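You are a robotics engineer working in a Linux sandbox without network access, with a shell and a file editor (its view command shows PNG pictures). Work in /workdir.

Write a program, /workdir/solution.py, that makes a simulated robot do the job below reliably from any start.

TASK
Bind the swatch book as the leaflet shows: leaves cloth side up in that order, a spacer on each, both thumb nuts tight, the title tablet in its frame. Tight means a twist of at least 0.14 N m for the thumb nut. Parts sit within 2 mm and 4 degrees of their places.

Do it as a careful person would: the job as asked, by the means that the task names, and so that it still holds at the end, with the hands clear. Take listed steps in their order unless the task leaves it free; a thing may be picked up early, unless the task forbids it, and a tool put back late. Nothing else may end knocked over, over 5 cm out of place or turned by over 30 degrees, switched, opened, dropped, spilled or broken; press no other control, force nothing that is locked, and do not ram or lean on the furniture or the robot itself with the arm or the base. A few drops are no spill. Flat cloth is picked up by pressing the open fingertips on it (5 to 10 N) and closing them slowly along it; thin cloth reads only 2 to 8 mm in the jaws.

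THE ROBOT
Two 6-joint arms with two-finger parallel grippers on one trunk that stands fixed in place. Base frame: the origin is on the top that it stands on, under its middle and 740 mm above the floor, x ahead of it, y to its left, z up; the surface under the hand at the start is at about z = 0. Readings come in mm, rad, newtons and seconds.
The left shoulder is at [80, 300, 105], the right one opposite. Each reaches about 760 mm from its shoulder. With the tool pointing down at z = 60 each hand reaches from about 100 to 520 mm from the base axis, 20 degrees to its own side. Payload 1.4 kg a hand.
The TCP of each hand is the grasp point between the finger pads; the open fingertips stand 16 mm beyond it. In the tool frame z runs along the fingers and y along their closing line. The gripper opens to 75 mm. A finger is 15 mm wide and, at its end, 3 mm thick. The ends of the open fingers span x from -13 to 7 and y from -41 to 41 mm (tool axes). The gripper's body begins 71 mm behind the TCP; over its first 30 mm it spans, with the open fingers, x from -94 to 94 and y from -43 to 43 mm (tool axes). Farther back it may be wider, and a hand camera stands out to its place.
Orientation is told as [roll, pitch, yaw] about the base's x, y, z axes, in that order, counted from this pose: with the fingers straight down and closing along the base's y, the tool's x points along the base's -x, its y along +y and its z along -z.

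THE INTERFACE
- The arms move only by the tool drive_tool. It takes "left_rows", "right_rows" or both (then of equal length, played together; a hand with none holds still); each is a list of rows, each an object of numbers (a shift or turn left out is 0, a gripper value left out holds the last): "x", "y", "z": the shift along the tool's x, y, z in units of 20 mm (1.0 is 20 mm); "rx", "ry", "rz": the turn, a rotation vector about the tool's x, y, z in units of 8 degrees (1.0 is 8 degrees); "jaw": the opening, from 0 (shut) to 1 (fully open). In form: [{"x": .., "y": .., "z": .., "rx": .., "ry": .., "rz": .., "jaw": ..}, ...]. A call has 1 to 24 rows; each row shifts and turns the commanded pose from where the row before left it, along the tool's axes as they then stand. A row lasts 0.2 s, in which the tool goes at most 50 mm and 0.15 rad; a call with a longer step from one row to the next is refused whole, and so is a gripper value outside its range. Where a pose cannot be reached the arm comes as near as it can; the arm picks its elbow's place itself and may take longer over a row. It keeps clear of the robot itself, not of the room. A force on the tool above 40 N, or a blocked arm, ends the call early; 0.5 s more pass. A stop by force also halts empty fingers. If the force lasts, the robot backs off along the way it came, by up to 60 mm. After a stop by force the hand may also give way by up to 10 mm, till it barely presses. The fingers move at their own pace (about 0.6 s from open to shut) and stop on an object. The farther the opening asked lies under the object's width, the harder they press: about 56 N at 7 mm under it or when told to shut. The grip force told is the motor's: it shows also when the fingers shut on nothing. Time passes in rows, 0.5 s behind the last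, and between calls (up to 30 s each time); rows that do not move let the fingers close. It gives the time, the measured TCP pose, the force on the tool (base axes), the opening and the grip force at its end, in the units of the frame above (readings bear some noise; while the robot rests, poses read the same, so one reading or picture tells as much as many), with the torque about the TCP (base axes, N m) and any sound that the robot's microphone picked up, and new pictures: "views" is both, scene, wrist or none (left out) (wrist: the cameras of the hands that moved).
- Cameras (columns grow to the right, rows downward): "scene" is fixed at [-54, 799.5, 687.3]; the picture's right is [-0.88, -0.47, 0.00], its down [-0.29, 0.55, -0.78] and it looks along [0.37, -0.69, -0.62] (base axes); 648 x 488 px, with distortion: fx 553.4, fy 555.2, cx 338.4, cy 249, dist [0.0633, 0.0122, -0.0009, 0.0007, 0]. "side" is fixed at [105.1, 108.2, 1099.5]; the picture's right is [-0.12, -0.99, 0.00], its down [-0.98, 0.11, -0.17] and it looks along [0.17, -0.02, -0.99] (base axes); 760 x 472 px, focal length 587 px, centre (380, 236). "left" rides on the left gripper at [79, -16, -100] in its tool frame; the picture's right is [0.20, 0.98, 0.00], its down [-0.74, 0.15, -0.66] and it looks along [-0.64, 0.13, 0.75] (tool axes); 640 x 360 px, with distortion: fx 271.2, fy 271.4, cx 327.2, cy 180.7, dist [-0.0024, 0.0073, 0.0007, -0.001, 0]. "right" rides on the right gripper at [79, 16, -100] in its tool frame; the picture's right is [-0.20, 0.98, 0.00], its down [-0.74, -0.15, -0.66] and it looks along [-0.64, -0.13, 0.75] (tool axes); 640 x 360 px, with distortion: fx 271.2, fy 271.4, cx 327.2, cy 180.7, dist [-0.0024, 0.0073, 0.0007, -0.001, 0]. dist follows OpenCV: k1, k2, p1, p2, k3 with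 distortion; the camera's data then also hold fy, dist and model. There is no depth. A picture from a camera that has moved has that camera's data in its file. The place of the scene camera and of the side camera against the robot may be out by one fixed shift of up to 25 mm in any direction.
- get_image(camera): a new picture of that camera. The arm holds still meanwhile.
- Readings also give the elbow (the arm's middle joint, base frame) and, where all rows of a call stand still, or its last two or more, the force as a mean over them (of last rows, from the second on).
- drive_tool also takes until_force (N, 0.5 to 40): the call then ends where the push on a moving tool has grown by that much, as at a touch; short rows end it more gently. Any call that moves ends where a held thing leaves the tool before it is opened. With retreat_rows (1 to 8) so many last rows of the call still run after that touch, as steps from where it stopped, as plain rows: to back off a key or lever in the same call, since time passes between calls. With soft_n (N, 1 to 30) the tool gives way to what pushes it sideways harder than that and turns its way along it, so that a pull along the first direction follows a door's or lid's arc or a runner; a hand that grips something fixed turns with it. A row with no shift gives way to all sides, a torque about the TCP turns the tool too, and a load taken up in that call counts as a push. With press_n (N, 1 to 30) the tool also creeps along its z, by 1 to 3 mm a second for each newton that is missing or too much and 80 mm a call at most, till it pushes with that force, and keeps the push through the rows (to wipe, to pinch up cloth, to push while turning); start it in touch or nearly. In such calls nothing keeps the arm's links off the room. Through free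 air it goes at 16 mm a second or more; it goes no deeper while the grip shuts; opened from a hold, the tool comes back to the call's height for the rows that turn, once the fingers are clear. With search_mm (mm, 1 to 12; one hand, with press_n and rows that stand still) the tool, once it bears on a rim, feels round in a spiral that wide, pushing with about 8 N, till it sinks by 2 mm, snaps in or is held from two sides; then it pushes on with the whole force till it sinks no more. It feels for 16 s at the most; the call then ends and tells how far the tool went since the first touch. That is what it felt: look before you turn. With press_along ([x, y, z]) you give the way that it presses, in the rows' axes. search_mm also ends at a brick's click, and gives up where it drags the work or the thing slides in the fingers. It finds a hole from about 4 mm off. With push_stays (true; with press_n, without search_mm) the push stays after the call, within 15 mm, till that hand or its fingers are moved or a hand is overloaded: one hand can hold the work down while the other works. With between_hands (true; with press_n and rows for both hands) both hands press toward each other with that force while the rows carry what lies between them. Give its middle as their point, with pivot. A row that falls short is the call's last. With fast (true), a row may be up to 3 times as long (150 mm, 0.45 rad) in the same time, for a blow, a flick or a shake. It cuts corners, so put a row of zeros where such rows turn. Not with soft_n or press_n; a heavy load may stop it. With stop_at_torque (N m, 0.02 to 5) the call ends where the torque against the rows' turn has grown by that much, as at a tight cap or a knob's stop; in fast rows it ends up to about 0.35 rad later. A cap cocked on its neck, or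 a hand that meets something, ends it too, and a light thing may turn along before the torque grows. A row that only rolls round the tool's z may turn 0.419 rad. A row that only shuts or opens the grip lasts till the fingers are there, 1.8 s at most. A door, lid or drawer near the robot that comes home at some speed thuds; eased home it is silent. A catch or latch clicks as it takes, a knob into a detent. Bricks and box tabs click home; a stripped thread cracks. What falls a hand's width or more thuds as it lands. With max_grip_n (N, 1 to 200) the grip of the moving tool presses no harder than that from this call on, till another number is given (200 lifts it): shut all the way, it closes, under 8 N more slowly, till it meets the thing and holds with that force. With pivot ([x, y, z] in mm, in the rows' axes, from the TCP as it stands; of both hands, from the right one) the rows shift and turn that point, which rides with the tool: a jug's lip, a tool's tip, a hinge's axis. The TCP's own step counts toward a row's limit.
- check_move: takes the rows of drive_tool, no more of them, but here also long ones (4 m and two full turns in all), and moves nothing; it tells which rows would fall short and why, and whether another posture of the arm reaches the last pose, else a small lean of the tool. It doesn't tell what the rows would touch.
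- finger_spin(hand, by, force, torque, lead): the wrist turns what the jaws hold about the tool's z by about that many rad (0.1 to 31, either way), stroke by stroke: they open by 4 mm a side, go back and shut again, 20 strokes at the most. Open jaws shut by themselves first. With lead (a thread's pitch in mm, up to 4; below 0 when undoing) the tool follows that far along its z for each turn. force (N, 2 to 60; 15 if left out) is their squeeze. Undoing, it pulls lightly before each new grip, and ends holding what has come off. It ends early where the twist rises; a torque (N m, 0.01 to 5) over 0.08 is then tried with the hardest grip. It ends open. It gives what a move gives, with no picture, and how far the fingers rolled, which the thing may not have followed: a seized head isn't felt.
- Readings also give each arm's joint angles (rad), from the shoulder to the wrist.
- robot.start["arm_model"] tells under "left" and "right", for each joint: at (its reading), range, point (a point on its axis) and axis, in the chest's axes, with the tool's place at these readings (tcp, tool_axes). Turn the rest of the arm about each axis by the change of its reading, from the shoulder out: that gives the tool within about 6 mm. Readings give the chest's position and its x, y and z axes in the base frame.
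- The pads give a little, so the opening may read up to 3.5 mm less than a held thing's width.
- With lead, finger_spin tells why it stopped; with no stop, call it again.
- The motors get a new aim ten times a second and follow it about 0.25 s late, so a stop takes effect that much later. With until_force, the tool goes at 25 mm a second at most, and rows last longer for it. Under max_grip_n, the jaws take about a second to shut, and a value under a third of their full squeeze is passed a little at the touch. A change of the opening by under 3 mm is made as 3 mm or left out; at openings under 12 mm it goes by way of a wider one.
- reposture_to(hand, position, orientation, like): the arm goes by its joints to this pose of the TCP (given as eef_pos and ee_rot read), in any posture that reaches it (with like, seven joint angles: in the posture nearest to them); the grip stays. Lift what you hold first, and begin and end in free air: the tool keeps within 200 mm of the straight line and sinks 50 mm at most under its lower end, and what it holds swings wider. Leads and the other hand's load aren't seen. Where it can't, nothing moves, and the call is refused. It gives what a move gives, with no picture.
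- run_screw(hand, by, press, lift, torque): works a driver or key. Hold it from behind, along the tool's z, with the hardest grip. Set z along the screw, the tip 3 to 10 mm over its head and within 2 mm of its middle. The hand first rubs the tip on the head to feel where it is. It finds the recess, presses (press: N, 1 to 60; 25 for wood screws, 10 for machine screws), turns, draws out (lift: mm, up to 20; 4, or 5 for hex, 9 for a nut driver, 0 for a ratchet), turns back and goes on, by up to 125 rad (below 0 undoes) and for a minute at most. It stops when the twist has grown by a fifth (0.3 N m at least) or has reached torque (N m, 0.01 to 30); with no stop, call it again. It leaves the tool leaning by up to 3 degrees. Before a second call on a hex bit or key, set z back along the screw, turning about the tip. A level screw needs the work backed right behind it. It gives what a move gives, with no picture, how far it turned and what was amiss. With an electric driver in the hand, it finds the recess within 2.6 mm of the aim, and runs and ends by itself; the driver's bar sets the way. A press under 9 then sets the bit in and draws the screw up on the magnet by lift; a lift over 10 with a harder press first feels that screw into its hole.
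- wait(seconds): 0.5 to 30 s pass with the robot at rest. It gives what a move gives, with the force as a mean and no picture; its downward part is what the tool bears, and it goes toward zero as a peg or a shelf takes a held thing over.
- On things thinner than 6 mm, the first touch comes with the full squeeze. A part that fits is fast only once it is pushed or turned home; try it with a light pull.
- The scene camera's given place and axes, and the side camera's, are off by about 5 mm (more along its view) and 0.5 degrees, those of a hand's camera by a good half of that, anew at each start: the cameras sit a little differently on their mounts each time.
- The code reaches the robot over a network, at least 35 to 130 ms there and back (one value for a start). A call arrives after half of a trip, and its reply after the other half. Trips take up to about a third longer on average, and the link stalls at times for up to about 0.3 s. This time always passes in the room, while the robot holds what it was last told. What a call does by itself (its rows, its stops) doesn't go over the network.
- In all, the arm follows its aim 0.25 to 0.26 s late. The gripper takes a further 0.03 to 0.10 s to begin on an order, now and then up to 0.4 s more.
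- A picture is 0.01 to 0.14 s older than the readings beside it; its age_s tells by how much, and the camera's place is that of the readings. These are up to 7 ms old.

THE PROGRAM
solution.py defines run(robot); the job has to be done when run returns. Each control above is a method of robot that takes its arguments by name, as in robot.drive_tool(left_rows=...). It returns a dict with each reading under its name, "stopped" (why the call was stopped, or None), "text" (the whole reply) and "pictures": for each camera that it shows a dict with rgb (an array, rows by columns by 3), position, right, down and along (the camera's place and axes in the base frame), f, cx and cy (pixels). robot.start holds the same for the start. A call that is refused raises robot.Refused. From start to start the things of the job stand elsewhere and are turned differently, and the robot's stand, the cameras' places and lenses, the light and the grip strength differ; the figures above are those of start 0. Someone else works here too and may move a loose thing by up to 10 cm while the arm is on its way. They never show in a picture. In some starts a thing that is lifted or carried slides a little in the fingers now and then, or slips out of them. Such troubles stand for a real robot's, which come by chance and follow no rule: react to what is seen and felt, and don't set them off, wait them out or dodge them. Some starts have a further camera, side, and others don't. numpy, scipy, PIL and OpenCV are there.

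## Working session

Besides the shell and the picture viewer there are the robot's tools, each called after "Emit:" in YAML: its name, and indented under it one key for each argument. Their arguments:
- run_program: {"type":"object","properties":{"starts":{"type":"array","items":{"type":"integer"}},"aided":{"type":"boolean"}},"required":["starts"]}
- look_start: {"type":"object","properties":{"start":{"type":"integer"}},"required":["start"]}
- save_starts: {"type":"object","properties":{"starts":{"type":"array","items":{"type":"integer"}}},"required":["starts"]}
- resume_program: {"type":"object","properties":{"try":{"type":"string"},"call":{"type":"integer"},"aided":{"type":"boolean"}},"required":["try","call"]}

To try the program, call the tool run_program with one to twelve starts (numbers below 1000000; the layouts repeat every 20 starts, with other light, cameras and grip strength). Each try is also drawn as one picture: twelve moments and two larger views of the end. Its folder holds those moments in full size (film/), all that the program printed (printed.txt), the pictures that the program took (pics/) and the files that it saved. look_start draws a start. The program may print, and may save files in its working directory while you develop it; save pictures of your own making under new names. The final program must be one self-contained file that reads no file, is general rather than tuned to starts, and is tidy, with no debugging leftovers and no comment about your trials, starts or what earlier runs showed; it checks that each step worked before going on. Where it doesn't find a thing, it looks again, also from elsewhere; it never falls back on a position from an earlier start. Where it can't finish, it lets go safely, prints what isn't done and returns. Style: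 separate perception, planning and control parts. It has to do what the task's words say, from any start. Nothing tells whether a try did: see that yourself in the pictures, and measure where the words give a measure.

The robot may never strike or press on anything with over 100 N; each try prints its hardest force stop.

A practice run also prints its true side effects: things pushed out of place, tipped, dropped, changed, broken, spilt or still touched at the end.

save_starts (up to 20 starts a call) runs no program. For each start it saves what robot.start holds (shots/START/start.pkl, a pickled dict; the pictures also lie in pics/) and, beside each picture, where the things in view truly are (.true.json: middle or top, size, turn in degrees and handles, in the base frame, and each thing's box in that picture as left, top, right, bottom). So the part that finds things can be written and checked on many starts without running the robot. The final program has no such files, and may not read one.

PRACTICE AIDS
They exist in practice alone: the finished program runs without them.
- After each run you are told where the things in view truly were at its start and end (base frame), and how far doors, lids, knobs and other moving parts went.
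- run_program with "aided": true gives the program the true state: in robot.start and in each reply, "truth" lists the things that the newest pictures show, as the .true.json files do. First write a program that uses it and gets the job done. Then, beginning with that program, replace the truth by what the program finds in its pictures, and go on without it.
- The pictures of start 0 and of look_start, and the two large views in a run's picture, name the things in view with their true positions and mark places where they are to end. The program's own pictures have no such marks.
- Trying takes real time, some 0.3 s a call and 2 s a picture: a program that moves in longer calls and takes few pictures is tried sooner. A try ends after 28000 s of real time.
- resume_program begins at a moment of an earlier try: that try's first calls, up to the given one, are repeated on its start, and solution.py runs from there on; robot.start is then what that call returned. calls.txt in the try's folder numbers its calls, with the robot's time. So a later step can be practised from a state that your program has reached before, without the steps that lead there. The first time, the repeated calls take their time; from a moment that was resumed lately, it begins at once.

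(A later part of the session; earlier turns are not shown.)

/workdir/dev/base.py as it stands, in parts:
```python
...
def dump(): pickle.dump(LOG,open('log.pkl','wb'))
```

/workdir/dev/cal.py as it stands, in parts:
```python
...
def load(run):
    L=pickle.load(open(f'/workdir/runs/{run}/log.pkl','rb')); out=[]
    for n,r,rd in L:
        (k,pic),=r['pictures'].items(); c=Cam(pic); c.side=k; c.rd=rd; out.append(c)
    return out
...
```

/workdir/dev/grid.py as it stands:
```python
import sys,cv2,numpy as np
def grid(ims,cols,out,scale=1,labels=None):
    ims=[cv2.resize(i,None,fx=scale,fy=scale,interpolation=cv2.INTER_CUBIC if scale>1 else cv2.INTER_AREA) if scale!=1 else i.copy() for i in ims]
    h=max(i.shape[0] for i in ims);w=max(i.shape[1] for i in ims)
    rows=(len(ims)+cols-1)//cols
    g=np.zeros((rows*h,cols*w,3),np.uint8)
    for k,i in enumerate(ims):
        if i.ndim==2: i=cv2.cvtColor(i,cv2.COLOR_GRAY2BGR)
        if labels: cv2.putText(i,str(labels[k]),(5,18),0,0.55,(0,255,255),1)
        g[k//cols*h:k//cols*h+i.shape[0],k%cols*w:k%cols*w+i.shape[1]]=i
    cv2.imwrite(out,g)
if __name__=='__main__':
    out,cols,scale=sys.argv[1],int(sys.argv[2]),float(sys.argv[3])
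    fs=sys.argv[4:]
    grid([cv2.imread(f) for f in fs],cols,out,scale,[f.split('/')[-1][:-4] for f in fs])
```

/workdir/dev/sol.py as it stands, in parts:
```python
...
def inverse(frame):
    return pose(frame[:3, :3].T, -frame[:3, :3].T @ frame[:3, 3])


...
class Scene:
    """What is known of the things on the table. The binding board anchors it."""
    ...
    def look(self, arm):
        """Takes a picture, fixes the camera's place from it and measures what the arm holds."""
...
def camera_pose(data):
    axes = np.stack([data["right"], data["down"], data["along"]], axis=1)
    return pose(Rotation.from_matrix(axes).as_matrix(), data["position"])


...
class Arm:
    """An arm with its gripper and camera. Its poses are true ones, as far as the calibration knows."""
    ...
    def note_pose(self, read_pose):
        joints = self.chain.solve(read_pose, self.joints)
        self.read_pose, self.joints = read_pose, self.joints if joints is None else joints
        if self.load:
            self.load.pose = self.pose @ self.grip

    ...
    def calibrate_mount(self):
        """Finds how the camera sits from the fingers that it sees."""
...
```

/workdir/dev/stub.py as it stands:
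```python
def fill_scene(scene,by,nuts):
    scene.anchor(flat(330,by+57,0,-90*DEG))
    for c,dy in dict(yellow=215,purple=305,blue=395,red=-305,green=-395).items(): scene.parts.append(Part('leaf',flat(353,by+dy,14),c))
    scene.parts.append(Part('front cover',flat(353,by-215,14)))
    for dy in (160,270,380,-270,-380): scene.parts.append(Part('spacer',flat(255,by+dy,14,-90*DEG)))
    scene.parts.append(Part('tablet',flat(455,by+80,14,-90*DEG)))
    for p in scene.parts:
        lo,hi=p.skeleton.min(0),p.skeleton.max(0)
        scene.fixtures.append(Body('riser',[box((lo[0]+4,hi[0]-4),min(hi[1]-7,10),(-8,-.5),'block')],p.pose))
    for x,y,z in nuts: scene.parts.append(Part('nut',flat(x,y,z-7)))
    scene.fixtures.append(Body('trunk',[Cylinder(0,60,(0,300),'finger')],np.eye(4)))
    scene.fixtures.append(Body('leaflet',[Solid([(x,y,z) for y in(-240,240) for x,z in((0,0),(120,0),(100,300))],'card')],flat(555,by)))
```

Emit:
run_program:
  starts: [3,10,12,5,7,9,11,14,1,26,37,58]
  aided: true

```text
start 3: the program ran to its end; ended at 82 s after 50 calls; force stops 0; side effects: none; picture: runs/019_start3/film.png
truly, at the start (base frame, mm): red swatch leaf middle [410.0, -265.0, 17.0], turned 0.0 degrees; card spacer middle [255.0, 420.0, 16.0], turned -90.0 degrees; yellow swatch leaf middle [410.0, 255.0, 17.0], turned 0.0 degrees; card spacer middle [255.0, 310.0, 16.0], turned -90.0 degrees; green swatch leaf middle [410.0, -355.0, 17.0], turned 0.0 degrees; card spacer middle [255.0, 200.0, 16.0], turned -90.0 degrees; blue swatch leaf middle [410.0, 435.0, 17.0], turned 0.0 degrees; card spacer middle [255.0, -230.0, 16.0], turned -90.0 degrees; purple swatch leaf middle [410.0, 345.0, 17.0], turned 0.0 degrees; card spacer middle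 [255.0, -340.0, 16.0], turned -90.0 degrees; front cover middle [412.0, -175.0, 18.0], turned 0.0 degrees; title tablet middle [455.0, 120.0, 17.0], turned -90.0 degrees; thumb nut middle [467.0, 192.0, 13.0], turned -56.0 degrees; thumb nut middle [562.0, -287.0, 7.0], turned -133.0 degrees; binding board middle [370.0, 40.0, 7.0], turned -90.0 degrees; back cover middle [330.0, 38.0, 28.0], turned -90.0 degrees
truly, at the end (base frame, mm): red swatch leaf middle [410.0, -265.0, 17.0], turned 0.0 degrees; card spacer middle [255.0, 420.0, 16.0], turned -90.0 degrees; yellow swatch leaf middle [410.0, 255.0, 17.0], turned 0.0 degrees; card spacer middle [255.0, 310.0, 16.0], turned -90.0 degrees; green swatch leaf middle [410.0, -355.0, 17.0], turned 0.0 degrees; card spacer middle [255.0, 200.0, 16.0], turned -90.0 degrees; blue swatch leaf middle [410.0, 435.0, 17.0], turned 0.0 degrees; card spacer middle [255.0, -230.0, 16.0], turned -90.0 degrees; purple swatch leaf middle [410.0, 345.0, 17.0], turned 0.0 degrees; card spacer middle [255.0, -340.0, 16.0], turned -90.0 degrees; front cover middle [412.0, -175.0, 18.0], turned 0.0 degrees; title tablet middle [455.0, 120.0, 17.0], turned -90.0 degrees; thumb nut middle [467.0, 192.0, 13.0], turned -56.0 degrees; thumb nut middle [562.0, -287.0, 7.0], turned -133.0 degrees; back cover middle [330.0, 38.0, 28.0], turned -90.0 degrees; binding board middle [370.0, 40.0, 7.0], turned -90.0 degrees

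start 10: the program ran to its end; ended at 84 s after 50 calls; force stops 0; side effects: none; picture: runs/019_start10/film.png
truly, at the start (base frame, mm): red swatch leaf middle [410.0, -265.0, 17.0], turned 0.0 degrees; card spacer middle [255.0, 420.0, 16.0], turned -90.0 degrees; yellow swatch leaf middle [410.0, 255.0, 17.0], turned 0.0 degrees; card spacer middle [255.0, 310.0, 16.0], turned -90.0 degrees; green swatch leaf middle [410.0, -355.0, 17.0], turned 0.0 degrees; card spacer middle [255.0, 200.0, 16.0], turned -90.0 degrees; blue swatch leaf middle [410.0, 435.0, 17.0], turned 0.0 degrees; card spacer middle [255.0, -230.0, 16.0], turned -90.0 degrees; purple swatch leaf middle [410.0, 345.0, 17.0], turned 0.0 degrees; card spacer middle [255.0, -340.0, 16.0], turned -90.0 degrees; front cover middle [412.0, -175.0, 18.0], turned 0.0 degrees; title tablet middle [455.0, 120.0, 17.0], turned -90.0 degrees; thumb nut middle [197.0, -131.0, 8.0], turned 89.0 degrees; thumb nut middle [360.0, 198.0, 13.0], turned -102.0 degrees; binding board middle [370.0, 40.0, 7.0], turned -90.0 degrees; back cover middle [330.0, 38.0, 28.0], turned -90.0 degrees
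truly, at the end (base frame, mm): red swatch leaf middle [410.0, -265.0, 17.0], turned 0.0 degrees; card spacer middle [255.0, 420.0, 16.0], turned -90.0 degrees; yellow swatch leaf middle [410.0, 255.0, 17.0], turned 0.0 degrees; card spacer middle [255.0, 310.0, 16.0], turned -90.0 degrees; green swatch leaf middle [410.0, -355.0, 17.0], turned 0.0 degrees; card spacer middle [255.0, 200.0, 16.0], turned -90.0 degrees; blue swatch leaf middle [410.0, 435.0, 17.0], turned 0.0 degrees; card spacer middle [255.0, -230.0, 16.0], turned -90.0 degrees; purple swatch leaf middle [410.0, 345.0, 17.0], turned 0.0 degrees; card spacer middle [255.0, -340.0, 16.0], turned -90.0 degrees; front cover middle [412.0, -175.0, 18.0], turned 0.0 degrees; title tablet middle [455.0, 120.0, 17.0], turned -90.0 degrees; thumb nut middle [197.0, -131.0, 8.0], turned 89.0 degrees; thumb nut middle [360.0, 198.0, 13.0], turned -102.0 degrees; back cover middle [330.0, 38.0, 28.0], turned -90.0 degrees; binding board middle [370.0, 40.0, 7.0], turned -90.0 degrees

start 12: the program ran to its end; ended at 82 s after 50 calls; force stops 0; side effects: none; picture: runs/019_start12/film.png
truly, at the start (base frame, mm): red swatch leaf middle [410.0, -265.0, 17.0], turned 0.0 degrees; card spacer middle [255.0, 420.0, 16.0], turned -90.0 degrees; yellow swatch leaf middle [410.0, 255.0, 17.0], turned 0.0 degrees; card spacer middle [255.0, 310.0, 16.0], turned -90.0 degrees; green swatch leaf middle [410.0, -355.0, 17.0], turned 0.0 degrees; card spacer middle [255.0, 200.0, 16.0], turned -90.0 degrees; blue swatch leaf middle [410.0, 435.0, 17.0], turned 0.0 degrees; card spacer middle [255.0, -230.0, 16.0], turned -90.0 degrees; purple swatch leaf middle [410.0, 345.0, 17.0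], turned 0.0 degrees; card spacer middle [255.0, -340.0, 16.0], turned -90.0 degrees; front cover middle [412.0, -175.0, 18.0], turned 0.0 degrees; title tablet middle [455.0, 120.0, 17.0], turned -90.0 degrees; thumb nut middle [193.0, 126.0, 11.0], turned -93.0 degrees; thumb nut middle [435.0, -17.0, 13.0], turned -152.0 degrees; binding board middle [370.0, 40.0, 7.0], turned -90.0 degrees; back cover middle [330.0, 38.0, 28.0], turned -90.0 degrees
truly, at the end (base frame, mm): red swatch leaf middle [410.0, -265.0, 17.0], turned 0.0 degrees; card spacer middle [255.0, 420.0, 16.0], turned -90.0 degrees; yellow swatch leaf middle [410.0, 255.0, 17.0], turned 0.0 degrees; card spacer middle [255.0, 310.0, 16.0], turned -90.0 degrees; green swatch leaf middle [410.0, -355.0, 17.0], turned 0.0 degrees; card spacer middle [255.0, 200.0, 16.0], turned -90.0 degrees; blue swatch leaf middle [410.0, 435.0, 17.0], turned 0.0 degrees; card spacer middle [255.0, -230.0, 16.0], turned -90.0 degrees; purple swatch leaf middle [410.0, 345.0, 17.0], turned 0.0 degrees; card spacer middle [255.0, -340.0, 16.0], turned -90.0 degrees; front cover middle [412.0, -175.0, 18.0], turned 0.0 degrees; title tablet middle [455.0, 120.0, 17.0], turned -90.0 degrees; thumb nut middle [193.0, 126.0, 11.0], turned -93.0 degrees; thumb nut middle [435.0, -17.0, 13.0], turned -152.0 degrees; back cover middle [330.0, 38.0, 28.0], turned -90.0 degrees; binding board middle [370.0, 40.0, 7.0], turned -90.0 degrees

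start 5: the program ran to its end; ended at 84 s after 50 calls; force stops 0; side effects: none; picture: runs/019_start5/film.png
truly, at the start (base frame, mm): red swatch leaf middle [410.0, -215.0, 17.0], turned 0.0 degrees; card spacer middle [255.0, 470.0, 16.0], turned -90.0 degrees; yellow swatch leaf middle [410.0, 305.0, 17.0], turned 0.0 degrees; card spacer middle [255.0, 360.0, 16.0], turned -90.0 degrees; green swatch leaf middle [410.0, -305.0, 17.0], turned 0.0 degrees; card spacer middle [255.0, 250.0, 16.0], turned -90.0 degrees; blue swatch leaf middle [410.0, 485.0, 17.0], turned 0.0 degrees; card spacer middle [255.0, -180.0, 16.0], turned -90.0 degrees; purple swatch leaf middle [410.0, 395.0, 17.0], turned 0.0 degrees; card spacer middle [255.0, -290.0, 16.0], turned -90.0 degrees; front cover middle [412.0, -125.0, 18.0], turned 0.0 degrees; title tablet middle [455.0, 170.0, 17.0], turned -90.0 degrees; thumb nut middle [297.0, -57.0, 13.0], turned 152.0 degrees; thumb nut middle [210.0, 134.0, 13.0], turned 125.0 degrees; binding board middle [370.0, 90.0, 7.0], turned -90.0 degrees; back cover middle [330.0, 88.0, 28.0], turned -90.0 degrees
truly, at the end (base frame, mm): red swatch leaf middle [410.0, -215.0, 17.0], turned 0.0 degrees; card spacer middle [255.0, 470.0, 16.0], turned -90.0 degrees; yellow swatch leaf middle [410.0, 305.0, 17.0], turned 0.0 degrees; card spacer middle [255.0, 360.0, 16.0], turned -90.0 degrees; green swatch leaf middle [410.0, -305.0, 17.0], turned 0.0 degrees; card spacer middle [255.0, 250.0, 16.0], turned -90.0 degrees; blue swatch leaf middle [410.0, 485.0, 17.0], turned 0.0 degrees; card spacer middle [255.0, -180.0, 16.0], turned -90.0 degrees; purple swatch leaf middle [410.0, 395.0, 17.0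], turned 0.0 degrees; card spacer middle [255.0, -290.0, 16.0], turned -90.0 degrees; front cover middle [412.0, -125.0, 18.0], turned 0.0 degrees; title tablet middle [455.0, 170.0, 17.0], turned -90.0 degrees; thumb nut middle [297.0, -57.0, 13.0], turned 152.0 degrees; thumb nut middle [210.0, 134.0, 13.0], turned 125.0 degrees; back cover middle [330.0, 88.0, 28.0], turned -90.0 degrees; binding board middle [370.0, 90.0, 7.0], turned -90.0 degrees

start 7: the program ran to its end; ended at 83 s after 50 calls; force stops 0; side effects: none; picture: runs/019_start7/film.png
truly, at the start (base frame, mm): red swatch leaf middle [410.0, -265.0, 17.0], turned 0.0 degrees; card spacer middle [255.0, 420.0, 16.0], turned -90.0 degrees; yellow swatch leaf middle [410.0, 255.0, 17.0], turned 0.0 degrees; card spacer middle [255.0, 310.0, 16.0], turned -90.0 degrees; green swatch leaf middle [410.0, -355.0, 17.0], turned 0.0 degrees; card spacer middle [255.0, 200.0, 16.0], turned -90.0 degrees; blue swatch leaf middle [410.0, 435.0, 17.0], turned 0.0 degrees; card spacer middle [255.0, -230.0, 16.0], turned -90.0 degrees; purple swatch leaf middle [410.0, 345.0, 17.0], turned 0.0 degrees; card spacer middle [255.0, -340.0, 16.0], turned -90.0 degrees; front cover middle [412.0, -175.0, 18.0], turned 0.0 degrees; title tablet middle [455.0, 120.0, 17.0], turned -90.0 degrees; thumb nut middle [432.0, -48.0, 13.0], turned -41.0 degrees; thumb nut middle [227.0, 63.0, 13.0], turned -133.0 degrees; binding board middle [370.0, 40.0, 7.0], turned -90.0 degrees; back cover middle [330.0, 38.0, 28.0], turned -90.0 degrees
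truly, at the end (base frame, mm): red swatch leaf middle [410.0, -265.0, 17.0], turned 0.0 degrees; card spacer middle [255.0, 420.0, 16.0], turned -90.0 degrees; yellow swatch leaf middle [410.0, 255.0, 17.0], turned 0.0 degrees; card spacer middle [255.0, 310.0, 16.0], turned -90.0 degrees; green swatch leaf middle [410.0, -355.0, 17.0], turned 0.0 degrees; card spacer middle [255.0, 200.0, 16.0], turned -90.0 degrees; blue swatch leaf middle [410.0, 435.0, 17.0], turned 0.0 degrees; card spacer middle [255.0, -230.0, 16.0], turned -90.0 degrees; purple swatch leaf middle [410.0, 345.0, 17.0], turned 0.0 degrees; card spacer middle [255.0, -340.0, 16.0], turned -90.0 degrees; front cover middle [412.0, -175.0, 18.0], turned 0.0 degrees; title tablet middle [455.0, 120.0, 17.0], turned -90.0 degrees; thumb nut middle [432.0, -48.0, 13.0], turned -41.0 degrees; thumb nut middle [227.0, 63.0, 13.0], turned -133.0 degrees; back cover middle [330.0, 38.0, 28.0], turned -90.0 degrees; binding board middle [370.0, 40.0, 7.0], turned -90.0 degrees

start 9: the program ran to its end; ended at 82 s after 50 calls; force stops 0; side effects: none; picture: runs/019_start9/film.png
truly, at the start (base frame, mm): red swatch leaf middle [410.0, -265.0, 17.0], turned 0.0 degrees; card spacer middle [255.0, 420.0, 16.0], turned -90.0 degrees; yellow swatch leaf middle [410.0, 255.0, 17.0], turned 0.0 degrees; card spacer middle [255.0, 310.0, 16.0], turned -90.0 degrees; green swatch leaf middle [410.0, -355.0, 17.0], turned 0.0 degrees; card spacer middle [255.0, 200.0, 16.0], turned -90.0 degrees; blue swatch leaf middle [410.0, 435.0, 17.0], turned 0.0 degrees; card spacer middle [255.0, -230.0, 16.0], turned -90.0 degrees; purple swatch leaf middle [410.0, 345.0, 17.0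], turned 0.0 degrees; card spacer middle [255.0, -340.0, 16.0], turned -90.0 degrees; front cover middle [412.0, -175.0, 18.0], turned 0.0 degrees; title tablet middle [455.0, 120.0, 17.0], turned -90.0 degrees; thumb nut middle [399.0, 41.0, 13.0], turned -128.0 degrees; thumb nut middle [408.0, -35.0, 13.0], turned 135.0 degrees; binding board middle [370.0, 40.0, 7.0], turned -90.0 degrees; back cover middle [330.0, 38.0, 28.0], turned -90.0 degrees
truly, at the end (base frame, mm): red swatch leaf middle [410.0, -265.0, 17.0], turned 0.0 degrees; card spacer middle [255.0, 420.0, 16.0], turned -90.0 degrees; yellow swatch leaf middle [410.0, 255.0, 17.0], turned 0.0 degrees; card spacer middle [255.0, 310.0, 16.0], turned -90.0 degrees; green swatch leaf middle [410.0, -355.0, 17.0], turned 0.0 degrees; card spacer middle [255.0, 200.0, 16.0], turned -90.0 degrees; blue swatch leaf middle [410.0, 435.0, 17.0], turned 0.0 degrees; card spacer middle [255.0, -230.0, 16.0], turned -90.0 degrees; purple swatch leaf middle [410.0, 345.0, 17.0], turned 0.0 degrees; card spacer middle [255.0, -340.0, 16.0], turned -90.0 degrees; front cover middle [412.0, -175.0, 18.0], turned 0.0 degrees; title tablet middle [455.0, 120.0, 17.0], turned -90.0 degrees; thumb nut middle [399.0, 41.0, 13.0], turned -128.0 degrees; thumb nut middle [408.0, -35.0, 13.0], turned 135.0 degrees; back cover middle [330.0, 38.0, 28.0], turned -90.0 degrees; binding board middle [370.0, 40.0, 7.0], turned -90.0 degrees

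start 11: the program ran to its end; ended at 84 s after 50 calls; force stops 0; side effects: none; picture: runs/019_start11/film.png
truly, at the start (base frame, mm): red swatch leaf middle [410.0, -315.0, 17.0], turned 0.0 degrees; card spacer middle [255.0, 370.0, 16.0], turned -90.0 degrees; yellow swatch leaf middle [410.0, 205.0, 17.0], turned 0.0 degrees; card spacer middle [255.0, 260.0, 16.0], turned -90.0 degrees; green swatch leaf middle [410.0, -405.0, 17.0], turned 0.0 degrees; card spacer middle [255.0, 150.0, 16.0], turned -90.0 degrees; blue swatch leaf middle [410.0, 385.0, 17.0], turned 0.0 degrees; card spacer middle [255.0, -280.0, 16.0], turned -90.0 degrees; purple swatch leaf middle [410.0, 295.0, 17.0], turned 0.0 degrees; card spacer middle [255.0, -390.0, 16.0], turned -90.0 degrees; front cover middle [412.0, -225.0, 18.0], turned 0.0 degrees; title tablet middle [455.0, 70.0, 17.0], turned -90.0 degrees; thumb nut middle [361.0, -141.0, 13.0], turned -153.0 degrees; thumb nut middle [433.0, -1.0, 13.0], turned 73.0 degrees; binding board middle [370.0, -10.0, 7.0], turned -90.0 degrees; back cover middle [330.0, -12.0, 28.0], turned -90.0 degrees
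truly, at the end (base frame, mm): red swatch leaf middle [410.0, -315.0, 17.0], turned 0.0 degrees; card spacer middle [255.0, 370.0, 16.0], turned -90.0 degrees; yellow swatch leaf middle [410.0, 205.0, 17.0], turned 0.0 degrees; card spacer middle [255.0, 260.0, 16.0], turned -90.0 degrees; green swatch leaf middle [410.0, -405.0, 17.0], turned 0.0 degrees; card spacer middle [255.0, 150.0, 16.0], turned -90.0 degrees; blue swatch leaf middle [410.0, 385.0, 17.0], turned 0.0 degrees; card spacer middle [255.0, -280.0, 16.0], turned -90.0 degrees; purple swatch leaf middle [410.0, 295.0, 17.0], turned 0.0 degrees; card spacer middle [255.0, -390.0, 16.0], turned -90.0 degrees; front cover middle [412.0, -225.0, 18.0], turned 0.0 degrees; title tablet middle [455.0, 70.0, 17.0], turned -90.0 degrees; thumb nut middle [361.0, -141.0, 13.0], turned -153.0 degrees; thumb nut middle [433.0, -1.0, 13.0], turned 73.0 degrees; back cover middle [330.0, -12.0, 28.0], turned -90.0 degrees; binding board middle [370.0, -10.0, 7.0], turned -90.0 degrees

start 14: the program ran to its end; ended at 84 s after 50 calls; force stops 0; side effects: none; picture: runs/019_start14/film.png
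truly, at the start (base frame, mm): red swatch leaf middle [410.0, -315.0, 17.0], turned 0.0 degrees; card spacer middle [255.0, 370.0, 16.0], turned -90.0 degrees; yellow swatch leaf middle [410.0, 205.0, 17.0], turned 0.0 degrees; card spacer middle [255.0, 260.0, 16.0], turned -90.0 degrees; green swatch leaf middle [410.0, -405.0, 17.0], turned 0.0 degrees; card spacer middle [255.0, 150.0, 16.0], turned -90.0 degrees; blue swatch leaf middle [410.0, 385.0, 17.0], turned 0.0 degrees; card spacer middle [255.0, -280.0, 16.0], turned -90.0 degrees; purple swatch leaf middle [410.0, 295.0, 17.0], turned 0.0 degrees; card spacer middle [255.0, -390.0, 16.0], turned -90.0 degrees; front cover middle [412.0, -225.0, 18.0], turned 0.0 degrees; title tablet middle [455.0, 70.0, 17.0], turned -90.0 degrees; thumb nut middle [317.0, 135.0, 13.0], turned 92.0 degrees; thumb nut middle [505.0, 96.0, 13.0], turned 127.0 degrees; binding board middle [370.0, -10.0, 7.0], turned -90.0 degrees; back cover middle [330.0, -12.0, 28.0], turned -90.0 degrees
truly, at the end (base frame, mm): red swatch leaf middle [410.0, -315.0, 17.0], turned 0.0 degrees; card spacer middle [255.0, 370.0, 16.0], turned -90.0 degrees; yellow swatch leaf middle [410.0, 205.0, 17.0], turned 0.0 degrees; card spacer middle [255.0, 260.0, 16.0], turned -90.0 degrees; green swatch leaf middle [410.0, -405.0, 17.0], turned 0.0 degrees; card spacer middle [255.0, 150.0, 16.0], turned -90.0 degrees; blue swatch leaf middle [410.0, 385.0, 17.0], turned 0.0 degrees; card spacer middle [255.0, -280.0, 16.0], turned -90.0 degrees; purple swatch leaf middle [410.0, 295.0, 17.0], turned 0.0 degrees; card spacer middle [255.0, -390.0, 16.0], turned -90.0 degrees; front cover middle [412.0, -225.0, 18.0], turned 0.0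 degrees; title tablet middle [455.0, 70.0, 17.0], turned -90.0 degrees; thumb nut middle [317.0, 135.0, 13.0], turned 92.0 degrees; thumb nut middle [505.0, 96.0, 13.0], turned 127.0 degrees; back cover middle [330.0, -12.0, 28.0], turned -90.0 degrees; binding board middle [370.0, -10.0, 7.0], turned -90.0 degrees

start 1: the program ran to its end; ended at 84 s after 50 calls; force stops 0; side effects: none; picture: runs/019_start1/film.png
truly, at the start (base frame, mm): red swatch leaf middle [410.0, -315.0, 17.0], turned 0.0 degrees; card spacer middle [255.0, 370.0, 16.0], turned -90.0 degrees; yellow swatch leaf middle [410.0, 205.0, 17.0], turned 0.0 degrees; card spacer middle [255.0, 260.0, 16.0], turned -90.0 degrees; green swatch leaf middle [410.0, -405.0, 17.0], turned 0.0 degrees; card spacer middle [255.0, 150.0, 16.0], turned -90.0 degrees; blue swatch leaf middle [410.0, 385.0, 17.0], turned 0.0 degrees; card spacer middle [255.0, -280.0, 16.0], turned -90.0 degrees; purple swatch leaf middle [410.0, 295.0, 17.0], turned 0.0 degrees; card spacer middle [255.0, -390.0, 16.0], turned -90.0 degrees; front cover middle [412.0, -225.0, 18.0], turned 0.0 degrees; title tablet middle [455.0, 70.0, 17.0], turned -90.0 degrees; thumb nut middle [405.0, 113.0, 13.0], turned 116.0 degrees; thumb nut middle [220.0, -100.0, 13.0], turned -71.0 degrees; binding board middle [370.0, -10.0, 7.0], turned -90.0 degrees; back cover middle [330.0, -12.0, 28.0], turned -90.0 degrees
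truly, at the end (base frame, mm): red swatch leaf middle [410.0, -315.0, 17.0], turned 0.0 degrees; card spacer middle [255.0, 370.0, 16.0], turned -90.0 degrees; yellow swatch leaf middle [410.0, 205.0, 17.0], turned 0.0 degrees; card spacer middle [255.0, 260.0, 16.0], turned -90.0 degrees; green swatch leaf middle [410.0, -405.0, 17.0], turned 0.0 degrees; card spacer middle [255.0, 150.0, 16.0], turned -90.0 degrees; blue swatch leaf middle [410.0, 385.0, 17.0], turned 0.0 degrees; card spacer middle [255.0, -280.0, 16.0], turned -90.0 degrees; purple swatch leaf middle [410.0, 295.0, 17.0], turned 0.0 degrees; card spacer middle [255.0, -390.0, 16.0], turned -90.0 degrees; front cover middle [412.0, -225.0, 18.0], turned 0.0 degrees; title tablet middle [455.0, 70.0, 17.0], turned -90.0 degrees; thumb nut middle [405.0, 113.0, 13.0], turned 116.0 degrees; thumb nut middle [220.0, -100.0, 13.0], turned -71.0 degrees; back cover middle [330.0, -12.0, 28.0], turned -90.0 degrees; binding board middle [370.0, -10.0, 7.0], turned -90.0 degrees

start 26: the program ran to its end; ended at 81 s after 50 calls; force stops 0; side effects: none; picture: runs/019_start26/film.png
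truly, at the start (base frame, mm): red swatch leaf middle [410.0, -265.0, 17.0], turned 0.0 degrees; card spacer middle [255.0, 420.0, 16.0], turned -90.0 degrees; yellow swatch leaf middle [410.0, 255.0, 17.0], turned 0.0 degrees; card spacer middle [255.0, 310.0, 16.0], turned -90.0 degrees; green swatch leaf middle [410.0, -355.0, 17.0], turned 0.0 degrees; card spacer middle [255.0, 200.0, 16.0], turned -90.0 degrees; blue swatch leaf middle [410.0, 435.0, 17.0], turned 0.0 degrees; card spacer middle [255.0, -230.0, 16.0], turned -90.0 degrees; purple swatch leaf middle [410.0, 345.0, 17.0], turned 0.0 degrees; card spacer middle [255.0, -340.0, 16.0], turned -90.0 degrees; front cover middle [412.0, -175.0, 18.0], turned 0.0 degrees; title tablet middle [455.0, 120.0, 17.0], turned -90.0 degrees; thumb nut middle [239.0, 44.0, 13.0], turned -89.0 degrees; thumb nut middle [442.0, 58.0, 13.0], turned -163.0 degrees; binding board middle [370.0, 40.0, 7.0], turned -90.0 degrees; back cover middle [330.0, 38.0, 28.0], turned -90.0 degrees
truly, at the end (base frame, mm): red swatch leaf middle [410.0, -265.0, 17.0], turned 0.0 degrees; card spacer middle [255.0, 420.0, 16.0], turned -90.0 degrees; yellow swatch leaf middle [410.0, 255.0, 17.0], turned 0.0 degrees; card spacer middle [255.0, 310.0, 16.0], turned -90.0 degrees; green swatch leaf middle [410.0, -355.0, 17.0], turned 0.0 degrees; card spacer middle [255.0, 200.0, 16.0], turned -90.0 degrees; blue swatch leaf middle [410.0, 435.0, 17.0], turned 0.0 degrees; card spacer middle [255.0, -230.0, 16.0], turned -90.0 degrees; purple swatch leaf middle [410.0, 345.0, 17.0], turned 0.0 degrees; card spacer middle [255.0, -340.0, 16.0], turned -90.0 degrees; front cover middle [412.0, -175.0, 18.0], turned 0.0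 degrees; title tablet middle [455.0, 120.0, 17.0], turned -90.0 degrees; thumb nut middle [239.0, 44.0, 13.0], turned -89.0 degrees; thumb nut middle [442.0, 58.0, 13.0], turned -163.0 degrees; back cover middle [330.0, 38.0, 28.0], turned -90.0 degrees; binding board middle [370.0, 40.0, 7.0], turned -90.0 degrees

start 37: the program ran to its end; ended at 81 s after 50 calls; force stops 0; side effects: none; picture: runs/019_start37/film.png
truly, at the start (base frame, mm): red swatch leaf middle [410.0, -265.0, 17.0], turned 0.0 degrees; card spacer middle [255.0, 420.0, 16.0], turned -90.0 degrees; yellow swatch leaf middle [410.0, 255.0, 17.0], turned 0.0 degrees; card spacer middle [255.0, 310.0, 16.0], turned -90.0 degrees; green swatch leaf middle [410.0, -355.0, 17.0], turned 0.0 degrees; card spacer middle [255.0, 200.0, 16.0], turned -90.0 degrees; blue swatch leaf middle [410.0, 435.0, 17.0], turned 0.0 degrees; card spacer middle [255.0, -230.0, 16.0], turned -90.0 degrees; purple swatch leaf middle [410.0, 345.0, 17.0], turned 0.0 degrees; card spacer middle [255.0, -340.0, 16.0], turned -90.0 degrees; front cover middle [412.0, -175.0, 18.0], turned 0.0 degrees; title tablet middle [455.0, 120.0, 17.0], turned -90.0 degrees; thumb nut middle [272.0, 125.0, 13.0], turned -130.0 degrees; thumb nut middle [226.0, -124.0, 13.0], turned -109.0 degrees; binding board middle [370.0, 40.0, 7.0], turned -90.0 degrees; back cover middle [330.0, 38.0, 28.0], turned -90.0 degrees
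truly, at the end (base frame, mm): red swatch leaf middle [410.0, -265.0, 17.0], turned 0.0 degrees; card spacer middle [255.0, 420.0, 16.0], turned -90.0 degrees; yellow swatch leaf middle [410.0, 255.0, 17.0], turned 0.0 degrees; card spacer middle [255.0, 310.0, 16.0], turned -90.0 degrees; green swatch leaf middle [410.0, -355.0, 17.0], turned 0.0 degrees; card spacer middle [255.0, 200.0, 16.0], turned -90.0 degrees; blue swatch leaf middle [410.0, 435.0, 17.0], turned 0.0 degrees; card spacer middle [255.0, -230.0, 16.0], turned -90.0 degrees; purple swatch leaf middle [410.0, 345.0, 17.0], turned 0.0 degrees; card spacer middle [255.0, -340.0, 16.0], turned -90.0 degrees; front cover middle [412.0, -175.0, 18.0], turned 0.0 degrees; title tablet middle [455.0, 120.0, 17.0], turned -90.0 degrees; thumb nut middle [272.0, 125.0, 13.0], turned -130.0 degrees; thumb nut middle [226.0, -124.0, 13.0], turned -109.0 degrees; back cover middle [330.0, 38.0, 28.0], turned -90.0 degrees; binding board middle [370.0, 40.0, 7.0], turned -90.0 degrees

start 58: the program ran to its end; ended at 84 s after 50 calls; force stops 0; side effects: none; picture: runs/019_start58/film.png
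truly, at the start (base frame, mm): red swatch leaf middle [410.0, -265.0, 17.0], turned 0.0 degrees; card spacer middle [255.0, 420.0, 16.0], turned -90.0 degrees; yellow swatch leaf middle [410.0, 255.0, 17.0], turned 0.0 degrees; card spacer middle [255.0, 310.0, 16.0], turned -90.0 degrees; green swatch leaf middle [410.0, -355.0, 17.0], turned 0.0 degrees; card spacer middle [255.0, 200.0, 16.0], turned -90.0 degrees; blue swatch leaf middle [410.0, 435.0, 17.0], turned 0.0 degrees; card spacer middle [255.0, -230.0, 16.0], turned -90.0 degrees; purple swatch leaf middle [410.0, 345.0, 17.0], turned 0.0 degrees; card spacer middle [255.0, -340.0, 16.0], turned -90.0 degrees; front cover middle [412.0, -175.0, 18.0], turned 0.0 degrees; title tablet middle [455.0, 120.0, 17.0], turned -90.0 degrees; thumb nut middle [453.0, -114.0, 13.0], turned -173.0 degrees; thumb nut middle [480.0, -38.0, 13.0], turned 86.0 degrees; binding board middle [370.0, 40.0, 7.0], turned -90.0 degrees; back cover middle [330.0, 38.0, 28.0], turned -90.0 degrees
truly, at the end (base frame, mm): red swatch leaf middle [410.0, -265.0, 17.0], turned 0.0 degrees; card spacer middle [255.0, 420.0, 16.0], turned -90.0 degrees; yellow swatch leaf middle [410.0, 255.0, 17.0], turned 0.0 degrees; card spacer middle [255.0, 310.0, 16.0], turned -90.0 degrees; green swatch leaf middle [410.0, -355.0, 17.0], turned 0.0 degrees; card spacer middle [255.0, 200.0, 16.0], turned -90.0 degrees; blue swatch leaf middle [410.0, 435.0, 17.0], turned 0.0 degrees; card spacer middle [255.0, -230.0, 16.0], turned -90.0 degrees; purple swatch leaf middle [410.0, 345.0, 17.0], turned 0.0 degrees; card spacer middle [255.0, -340.0, 16.0], turned -90.0 degrees; front cover middle [412.0, -175.0, 18.0], turned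 0.0 degrees; title tablet middle [455.0, 120.0, 17.0], turned -90.0 degrees; thumb nut middle [453.0, -114.0, 13.0], turned -173.0 degrees; thumb nut middle [480.0, -38.0, 13.0], turned 86.0 degrees; back cover middle [330.0, 38.0, 28.0], turned -90.0 degrees; binding board middle [370.0, 40.0, 7.0], turned -90.0 degrees
```

```bash
cd /workdir && python - <<'E'
import pickle,cv2,numpy as np
st,log=pickle.load(open('runs/019_start3/survey.pkl','rb'))
ims=[l['data']['rgb'][...,::-1] for l in log[2:11]]
cv2.imwrite('v/a.png',np.vstack([np.hstack(ims[k:k+3]) for k in(0,3,6)]))
E
```

```text
(no output)
```

View /workdir/v/a.png

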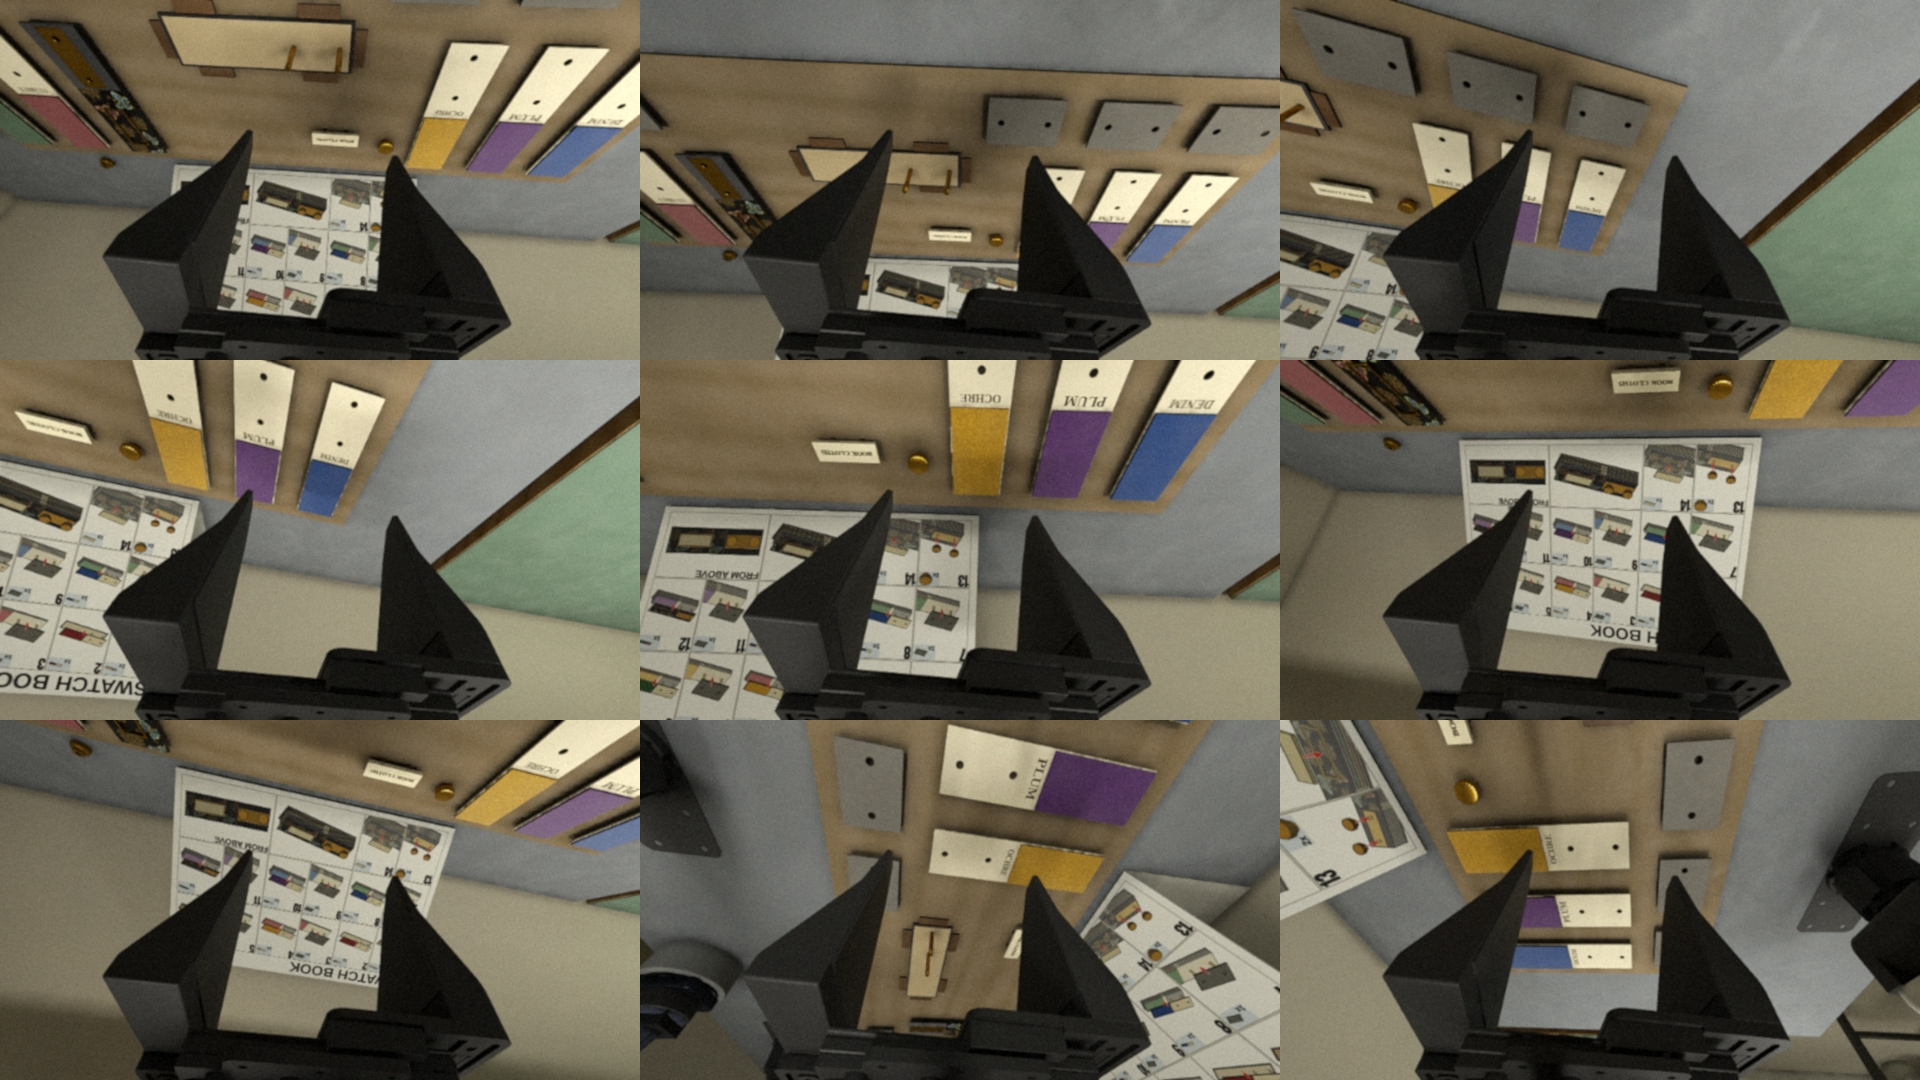

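```bash
cd /workdir && python - <<'E'
import pickle,cv2,numpy as np
st,log=pickle.load(open('runs/019_start3/survey.pkl','rb'))
a=log[8]['data']['rgb'][...,::-1][30:290,160:490][::-1,::-1]
b=log[18]['data']['rgb'][...,::-1][50:310,160:490][::-1,::-1]
top=cv2.resize(np.hstack([a,b]),None,fx=2.4,fy=2.4,interpolation=cv2.INTER_CUBIC)
sc=np.hstack([cv2.imread(f'shots/{i}/pics/000_scene.png') for i in (3,5,14)]);sc=cv2.resize(sc,(top.shape[1],int(sc.shape[0]*top.shape[1]/sc.shape[1])))
cv2.imwrite('v/a.png',np.vstack([top,sc]))
E
```

```text
(no output)
```

View /workdir/v/a.png

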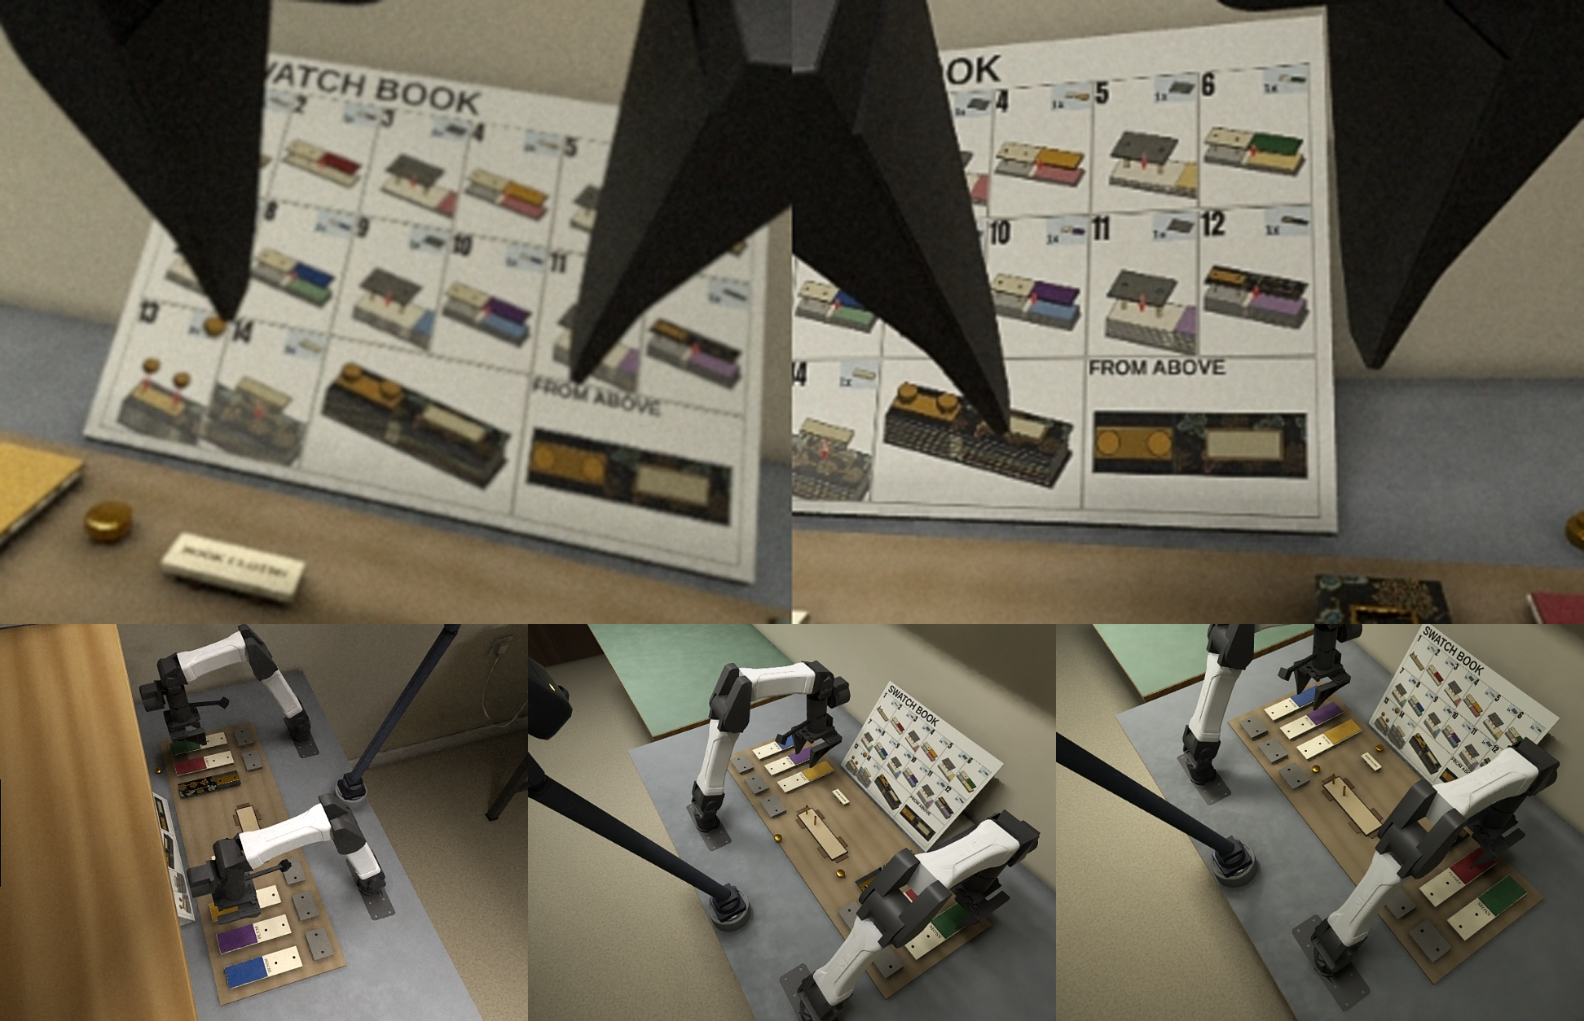

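```bash
cd /workdir && cat > dev/sv.py <<'E'
from util import *
exec(open('/workdir/dev/stub.py').read())
STARTS=[3,10,12,5,7,9,11,14,1,26,37,58]
def load_survey(i,run='019'):
    st,log=pickle.load(open(f'/workdir/runs/{run}_start{i}/survey.pkl','rb'))
    T=st['truth'];T=T.get('things',T) if isinstance(T,dict) else T
    by=[t['centre'][1] for t in T if t['name']=='binding board'][0];nuts=sorted({tuple(t['centre']) for t in T if t['name']=='thumb nut'})
    class R: start=st
    arms=[Arm(R,'left'),Arm(R,'right')]
    for a in arms:
        a.log=[l for l in log if l['side']==a.side];a.k=0
        def snap(a=a):
            l=a.log[a.k];a.k+=1;a.opening,a.joints=l['opening'],l['joints'];a.note_pose(camera_pose(l['data'])@inverse(a.told_mount));return l['data']
        a.snapshot=snap;a.set_jaws=lambda *x:None
        a.calibrate_mount()
    return arms,by,nuts
E
cat > dev/v2.py <<'E'
from sv import *
out={}
for i in STARTS:
    arms,by,nuts=load_survey(i);sc=Scene();fill_scene(sc,by,nuts);pics=[]
    for a in arms:
        for k in range(9):
            p=sc.look(a);f=p.fit;n=sum(f.count.values());pics.append((a.side,k,p.pose,p.covered.copy(),a.log[k+2]['data']))
            print('%4d/%.2f'%(n,sum(f.count[b]*f.support[b] for b in f.count)/max(n,1)),end=' ')
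        print(i,a.side,a.calibration.state[6:9])
    out[i]=(by,nuts,pics)
pickle.dump(out,open('/workdir/v/svcal.pkl','wb'))
E
cd dev && time python v2.py
```

```text
1366/0.85 1131/0.82  818/0.85  623/0.93  629/0.91  605/0.84  560/0.81  820/0.91  692/0.96 3 left [-14.36   0.11  -0.12]
1228/0.87  928/0.83  572/0.82  547/0.88  656/0.90  569/0.86  600/0.84  903/0.89  878/0.88 3 right [-0.19  1.35 -1.41]
1352/0.87 1198/0.82  830/0.88  629/0.97  594/0.92  538/0.83  529/0.87  882/0.94  666/0.95 10 left [-5.74 -0.24 -1.05]
1215/0.90  931/0.87  560/0.82  545/0.88  612/0.92  524/0.89  565/0.83  863/0.90  779/0.89 10 right [12.96 -2.93 -4.13]
1323/0.86 1174/0.81  800/0.87  620/0.96  648/0.92  595/0.83  558/0.87  815/0.92  616/0.96 12 left [ 4.54 -3.8  -1.72]
1126/0.83  948/0.80  613/0.76  495/0.79  679/0.82  521/0.83  587/0.81  953/0.85  784/0.85 12 right [-2.4  -2.29 -1.88]
1370/0.87 1217/0.81  843/0.87  593/0.95  586/0.88  492/0.88  468/0.82  859/0.88  742/0.91 5 left [-3.66  3.65 -1.47]
1068/0.89  935/0.86  617/0.78  539/0.85  651/0.91  429/0.91  458/0.90  830/0.86  589/0.97 5 right [-0.03  2.54 -2.34]
1367/0.88 1189/0.84  751/0.88  593/0.98  629/0.89  625/0.81  548/0.89  808/0.93  609/0.94 7 left [10.37  0.6  -3.16]
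1212/0.88  990/0.84  558/0.81  553/0.89  681/0.89  491/0.89  560/0.86  868/0.90  842/0.86 7 right [-1.66  3.3  -1.85]
1348/0.87 1115/0.84  725/0.89  583/0.99  669/0.94  490/0.86  480/0.89  909/0.93  622/0.92 9 left [-6.67  0.24 -0.09]
1275/0.88  952/0.82  585/0.80  522/0.87  707/0.89  500/0.86  558/0.83  912/0.90  796/0.88 9 right [-1.47 -0.95 -0.75]
1322/0.84 1095/0.78  537/0.83  483/0.93  693/0.87  555/0.81  527/0.86  808/0.85  724/0.95 11 left [ 3.34 -0.17 -0.14]
1318/0.87  975/0.81  668/0.84  584/0.87  752/0.91  543/0.82  673/0.80  900/0.81  675/0.86 11 right [-0.05 -0.82 -0.03]
1278/0.89  996/0.82  650/0.84  551/0.95  677/0.92  656/0.82  547/0.88  823/0.89  769/0.93 14 left [23.15  0.69 -7.43]
1362/0.89  981/0.81  671/0.90  645/0.90  770/0.92  585/0.87  657/0.81  852/0.86  674/0.88 14 right [16.44  0.83 -4.6 ]
1153/0.89 1154/0.82  550/0.80  453/0.97  665/0.93  493/0.90  493/0.89  799/0.92  729/0.93 1 left [-5.28  0.65  0.4 ]
1186/0.86 1087/0.80  603/0.82  571/0.87  625/0.89  417/0.87  536/0.78  851/0.84  667/0.85 1 right [-11.98  -0.81   0.17]
1322/0.89 1151/0.86  815/0.89  617/0.99  642/0.91  574/0.83  567/0.91  891/0.93  576/0.91 26 left [13.89 -1.28 -3.86]
1212/0.88  994/0.83  587/0.80  524/0.86  643/0.93  534/0.86  571/0.84  881/0.90  787/0.88 26 right [-3.24  0.27 -0.49]
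1341/0.87 1158/0.84  899/0.87  617/0.98  628/0.94  609/0.85  610/0.85  850/0.93  606/0.97 37 left [10.75  1.37 -2.98]
1211/0.89 1036/0.85  584/0.82  542/0.89  613/0.91  503/0.86  558/0.82  864/0.91  806/0.87 37 right [ 5.79 -0.01 -2.83]
1348/0.87 1148/0.82  772/0.88  593/0.98  624/0.93  606/0.85  527/0.86  902/0.90  620/0.93 58 left [-6.96 -0.95  0.66]
1244/0.86  993/0.85  597/0.82  607/0.86  741/0.84  562/0.85  611/0.85  846/0.86  791/0.86 58 right [ 9.55  5.89 -3.15]
real	1m3.841s
user	2m5.134s
sys	0m0.742s
```

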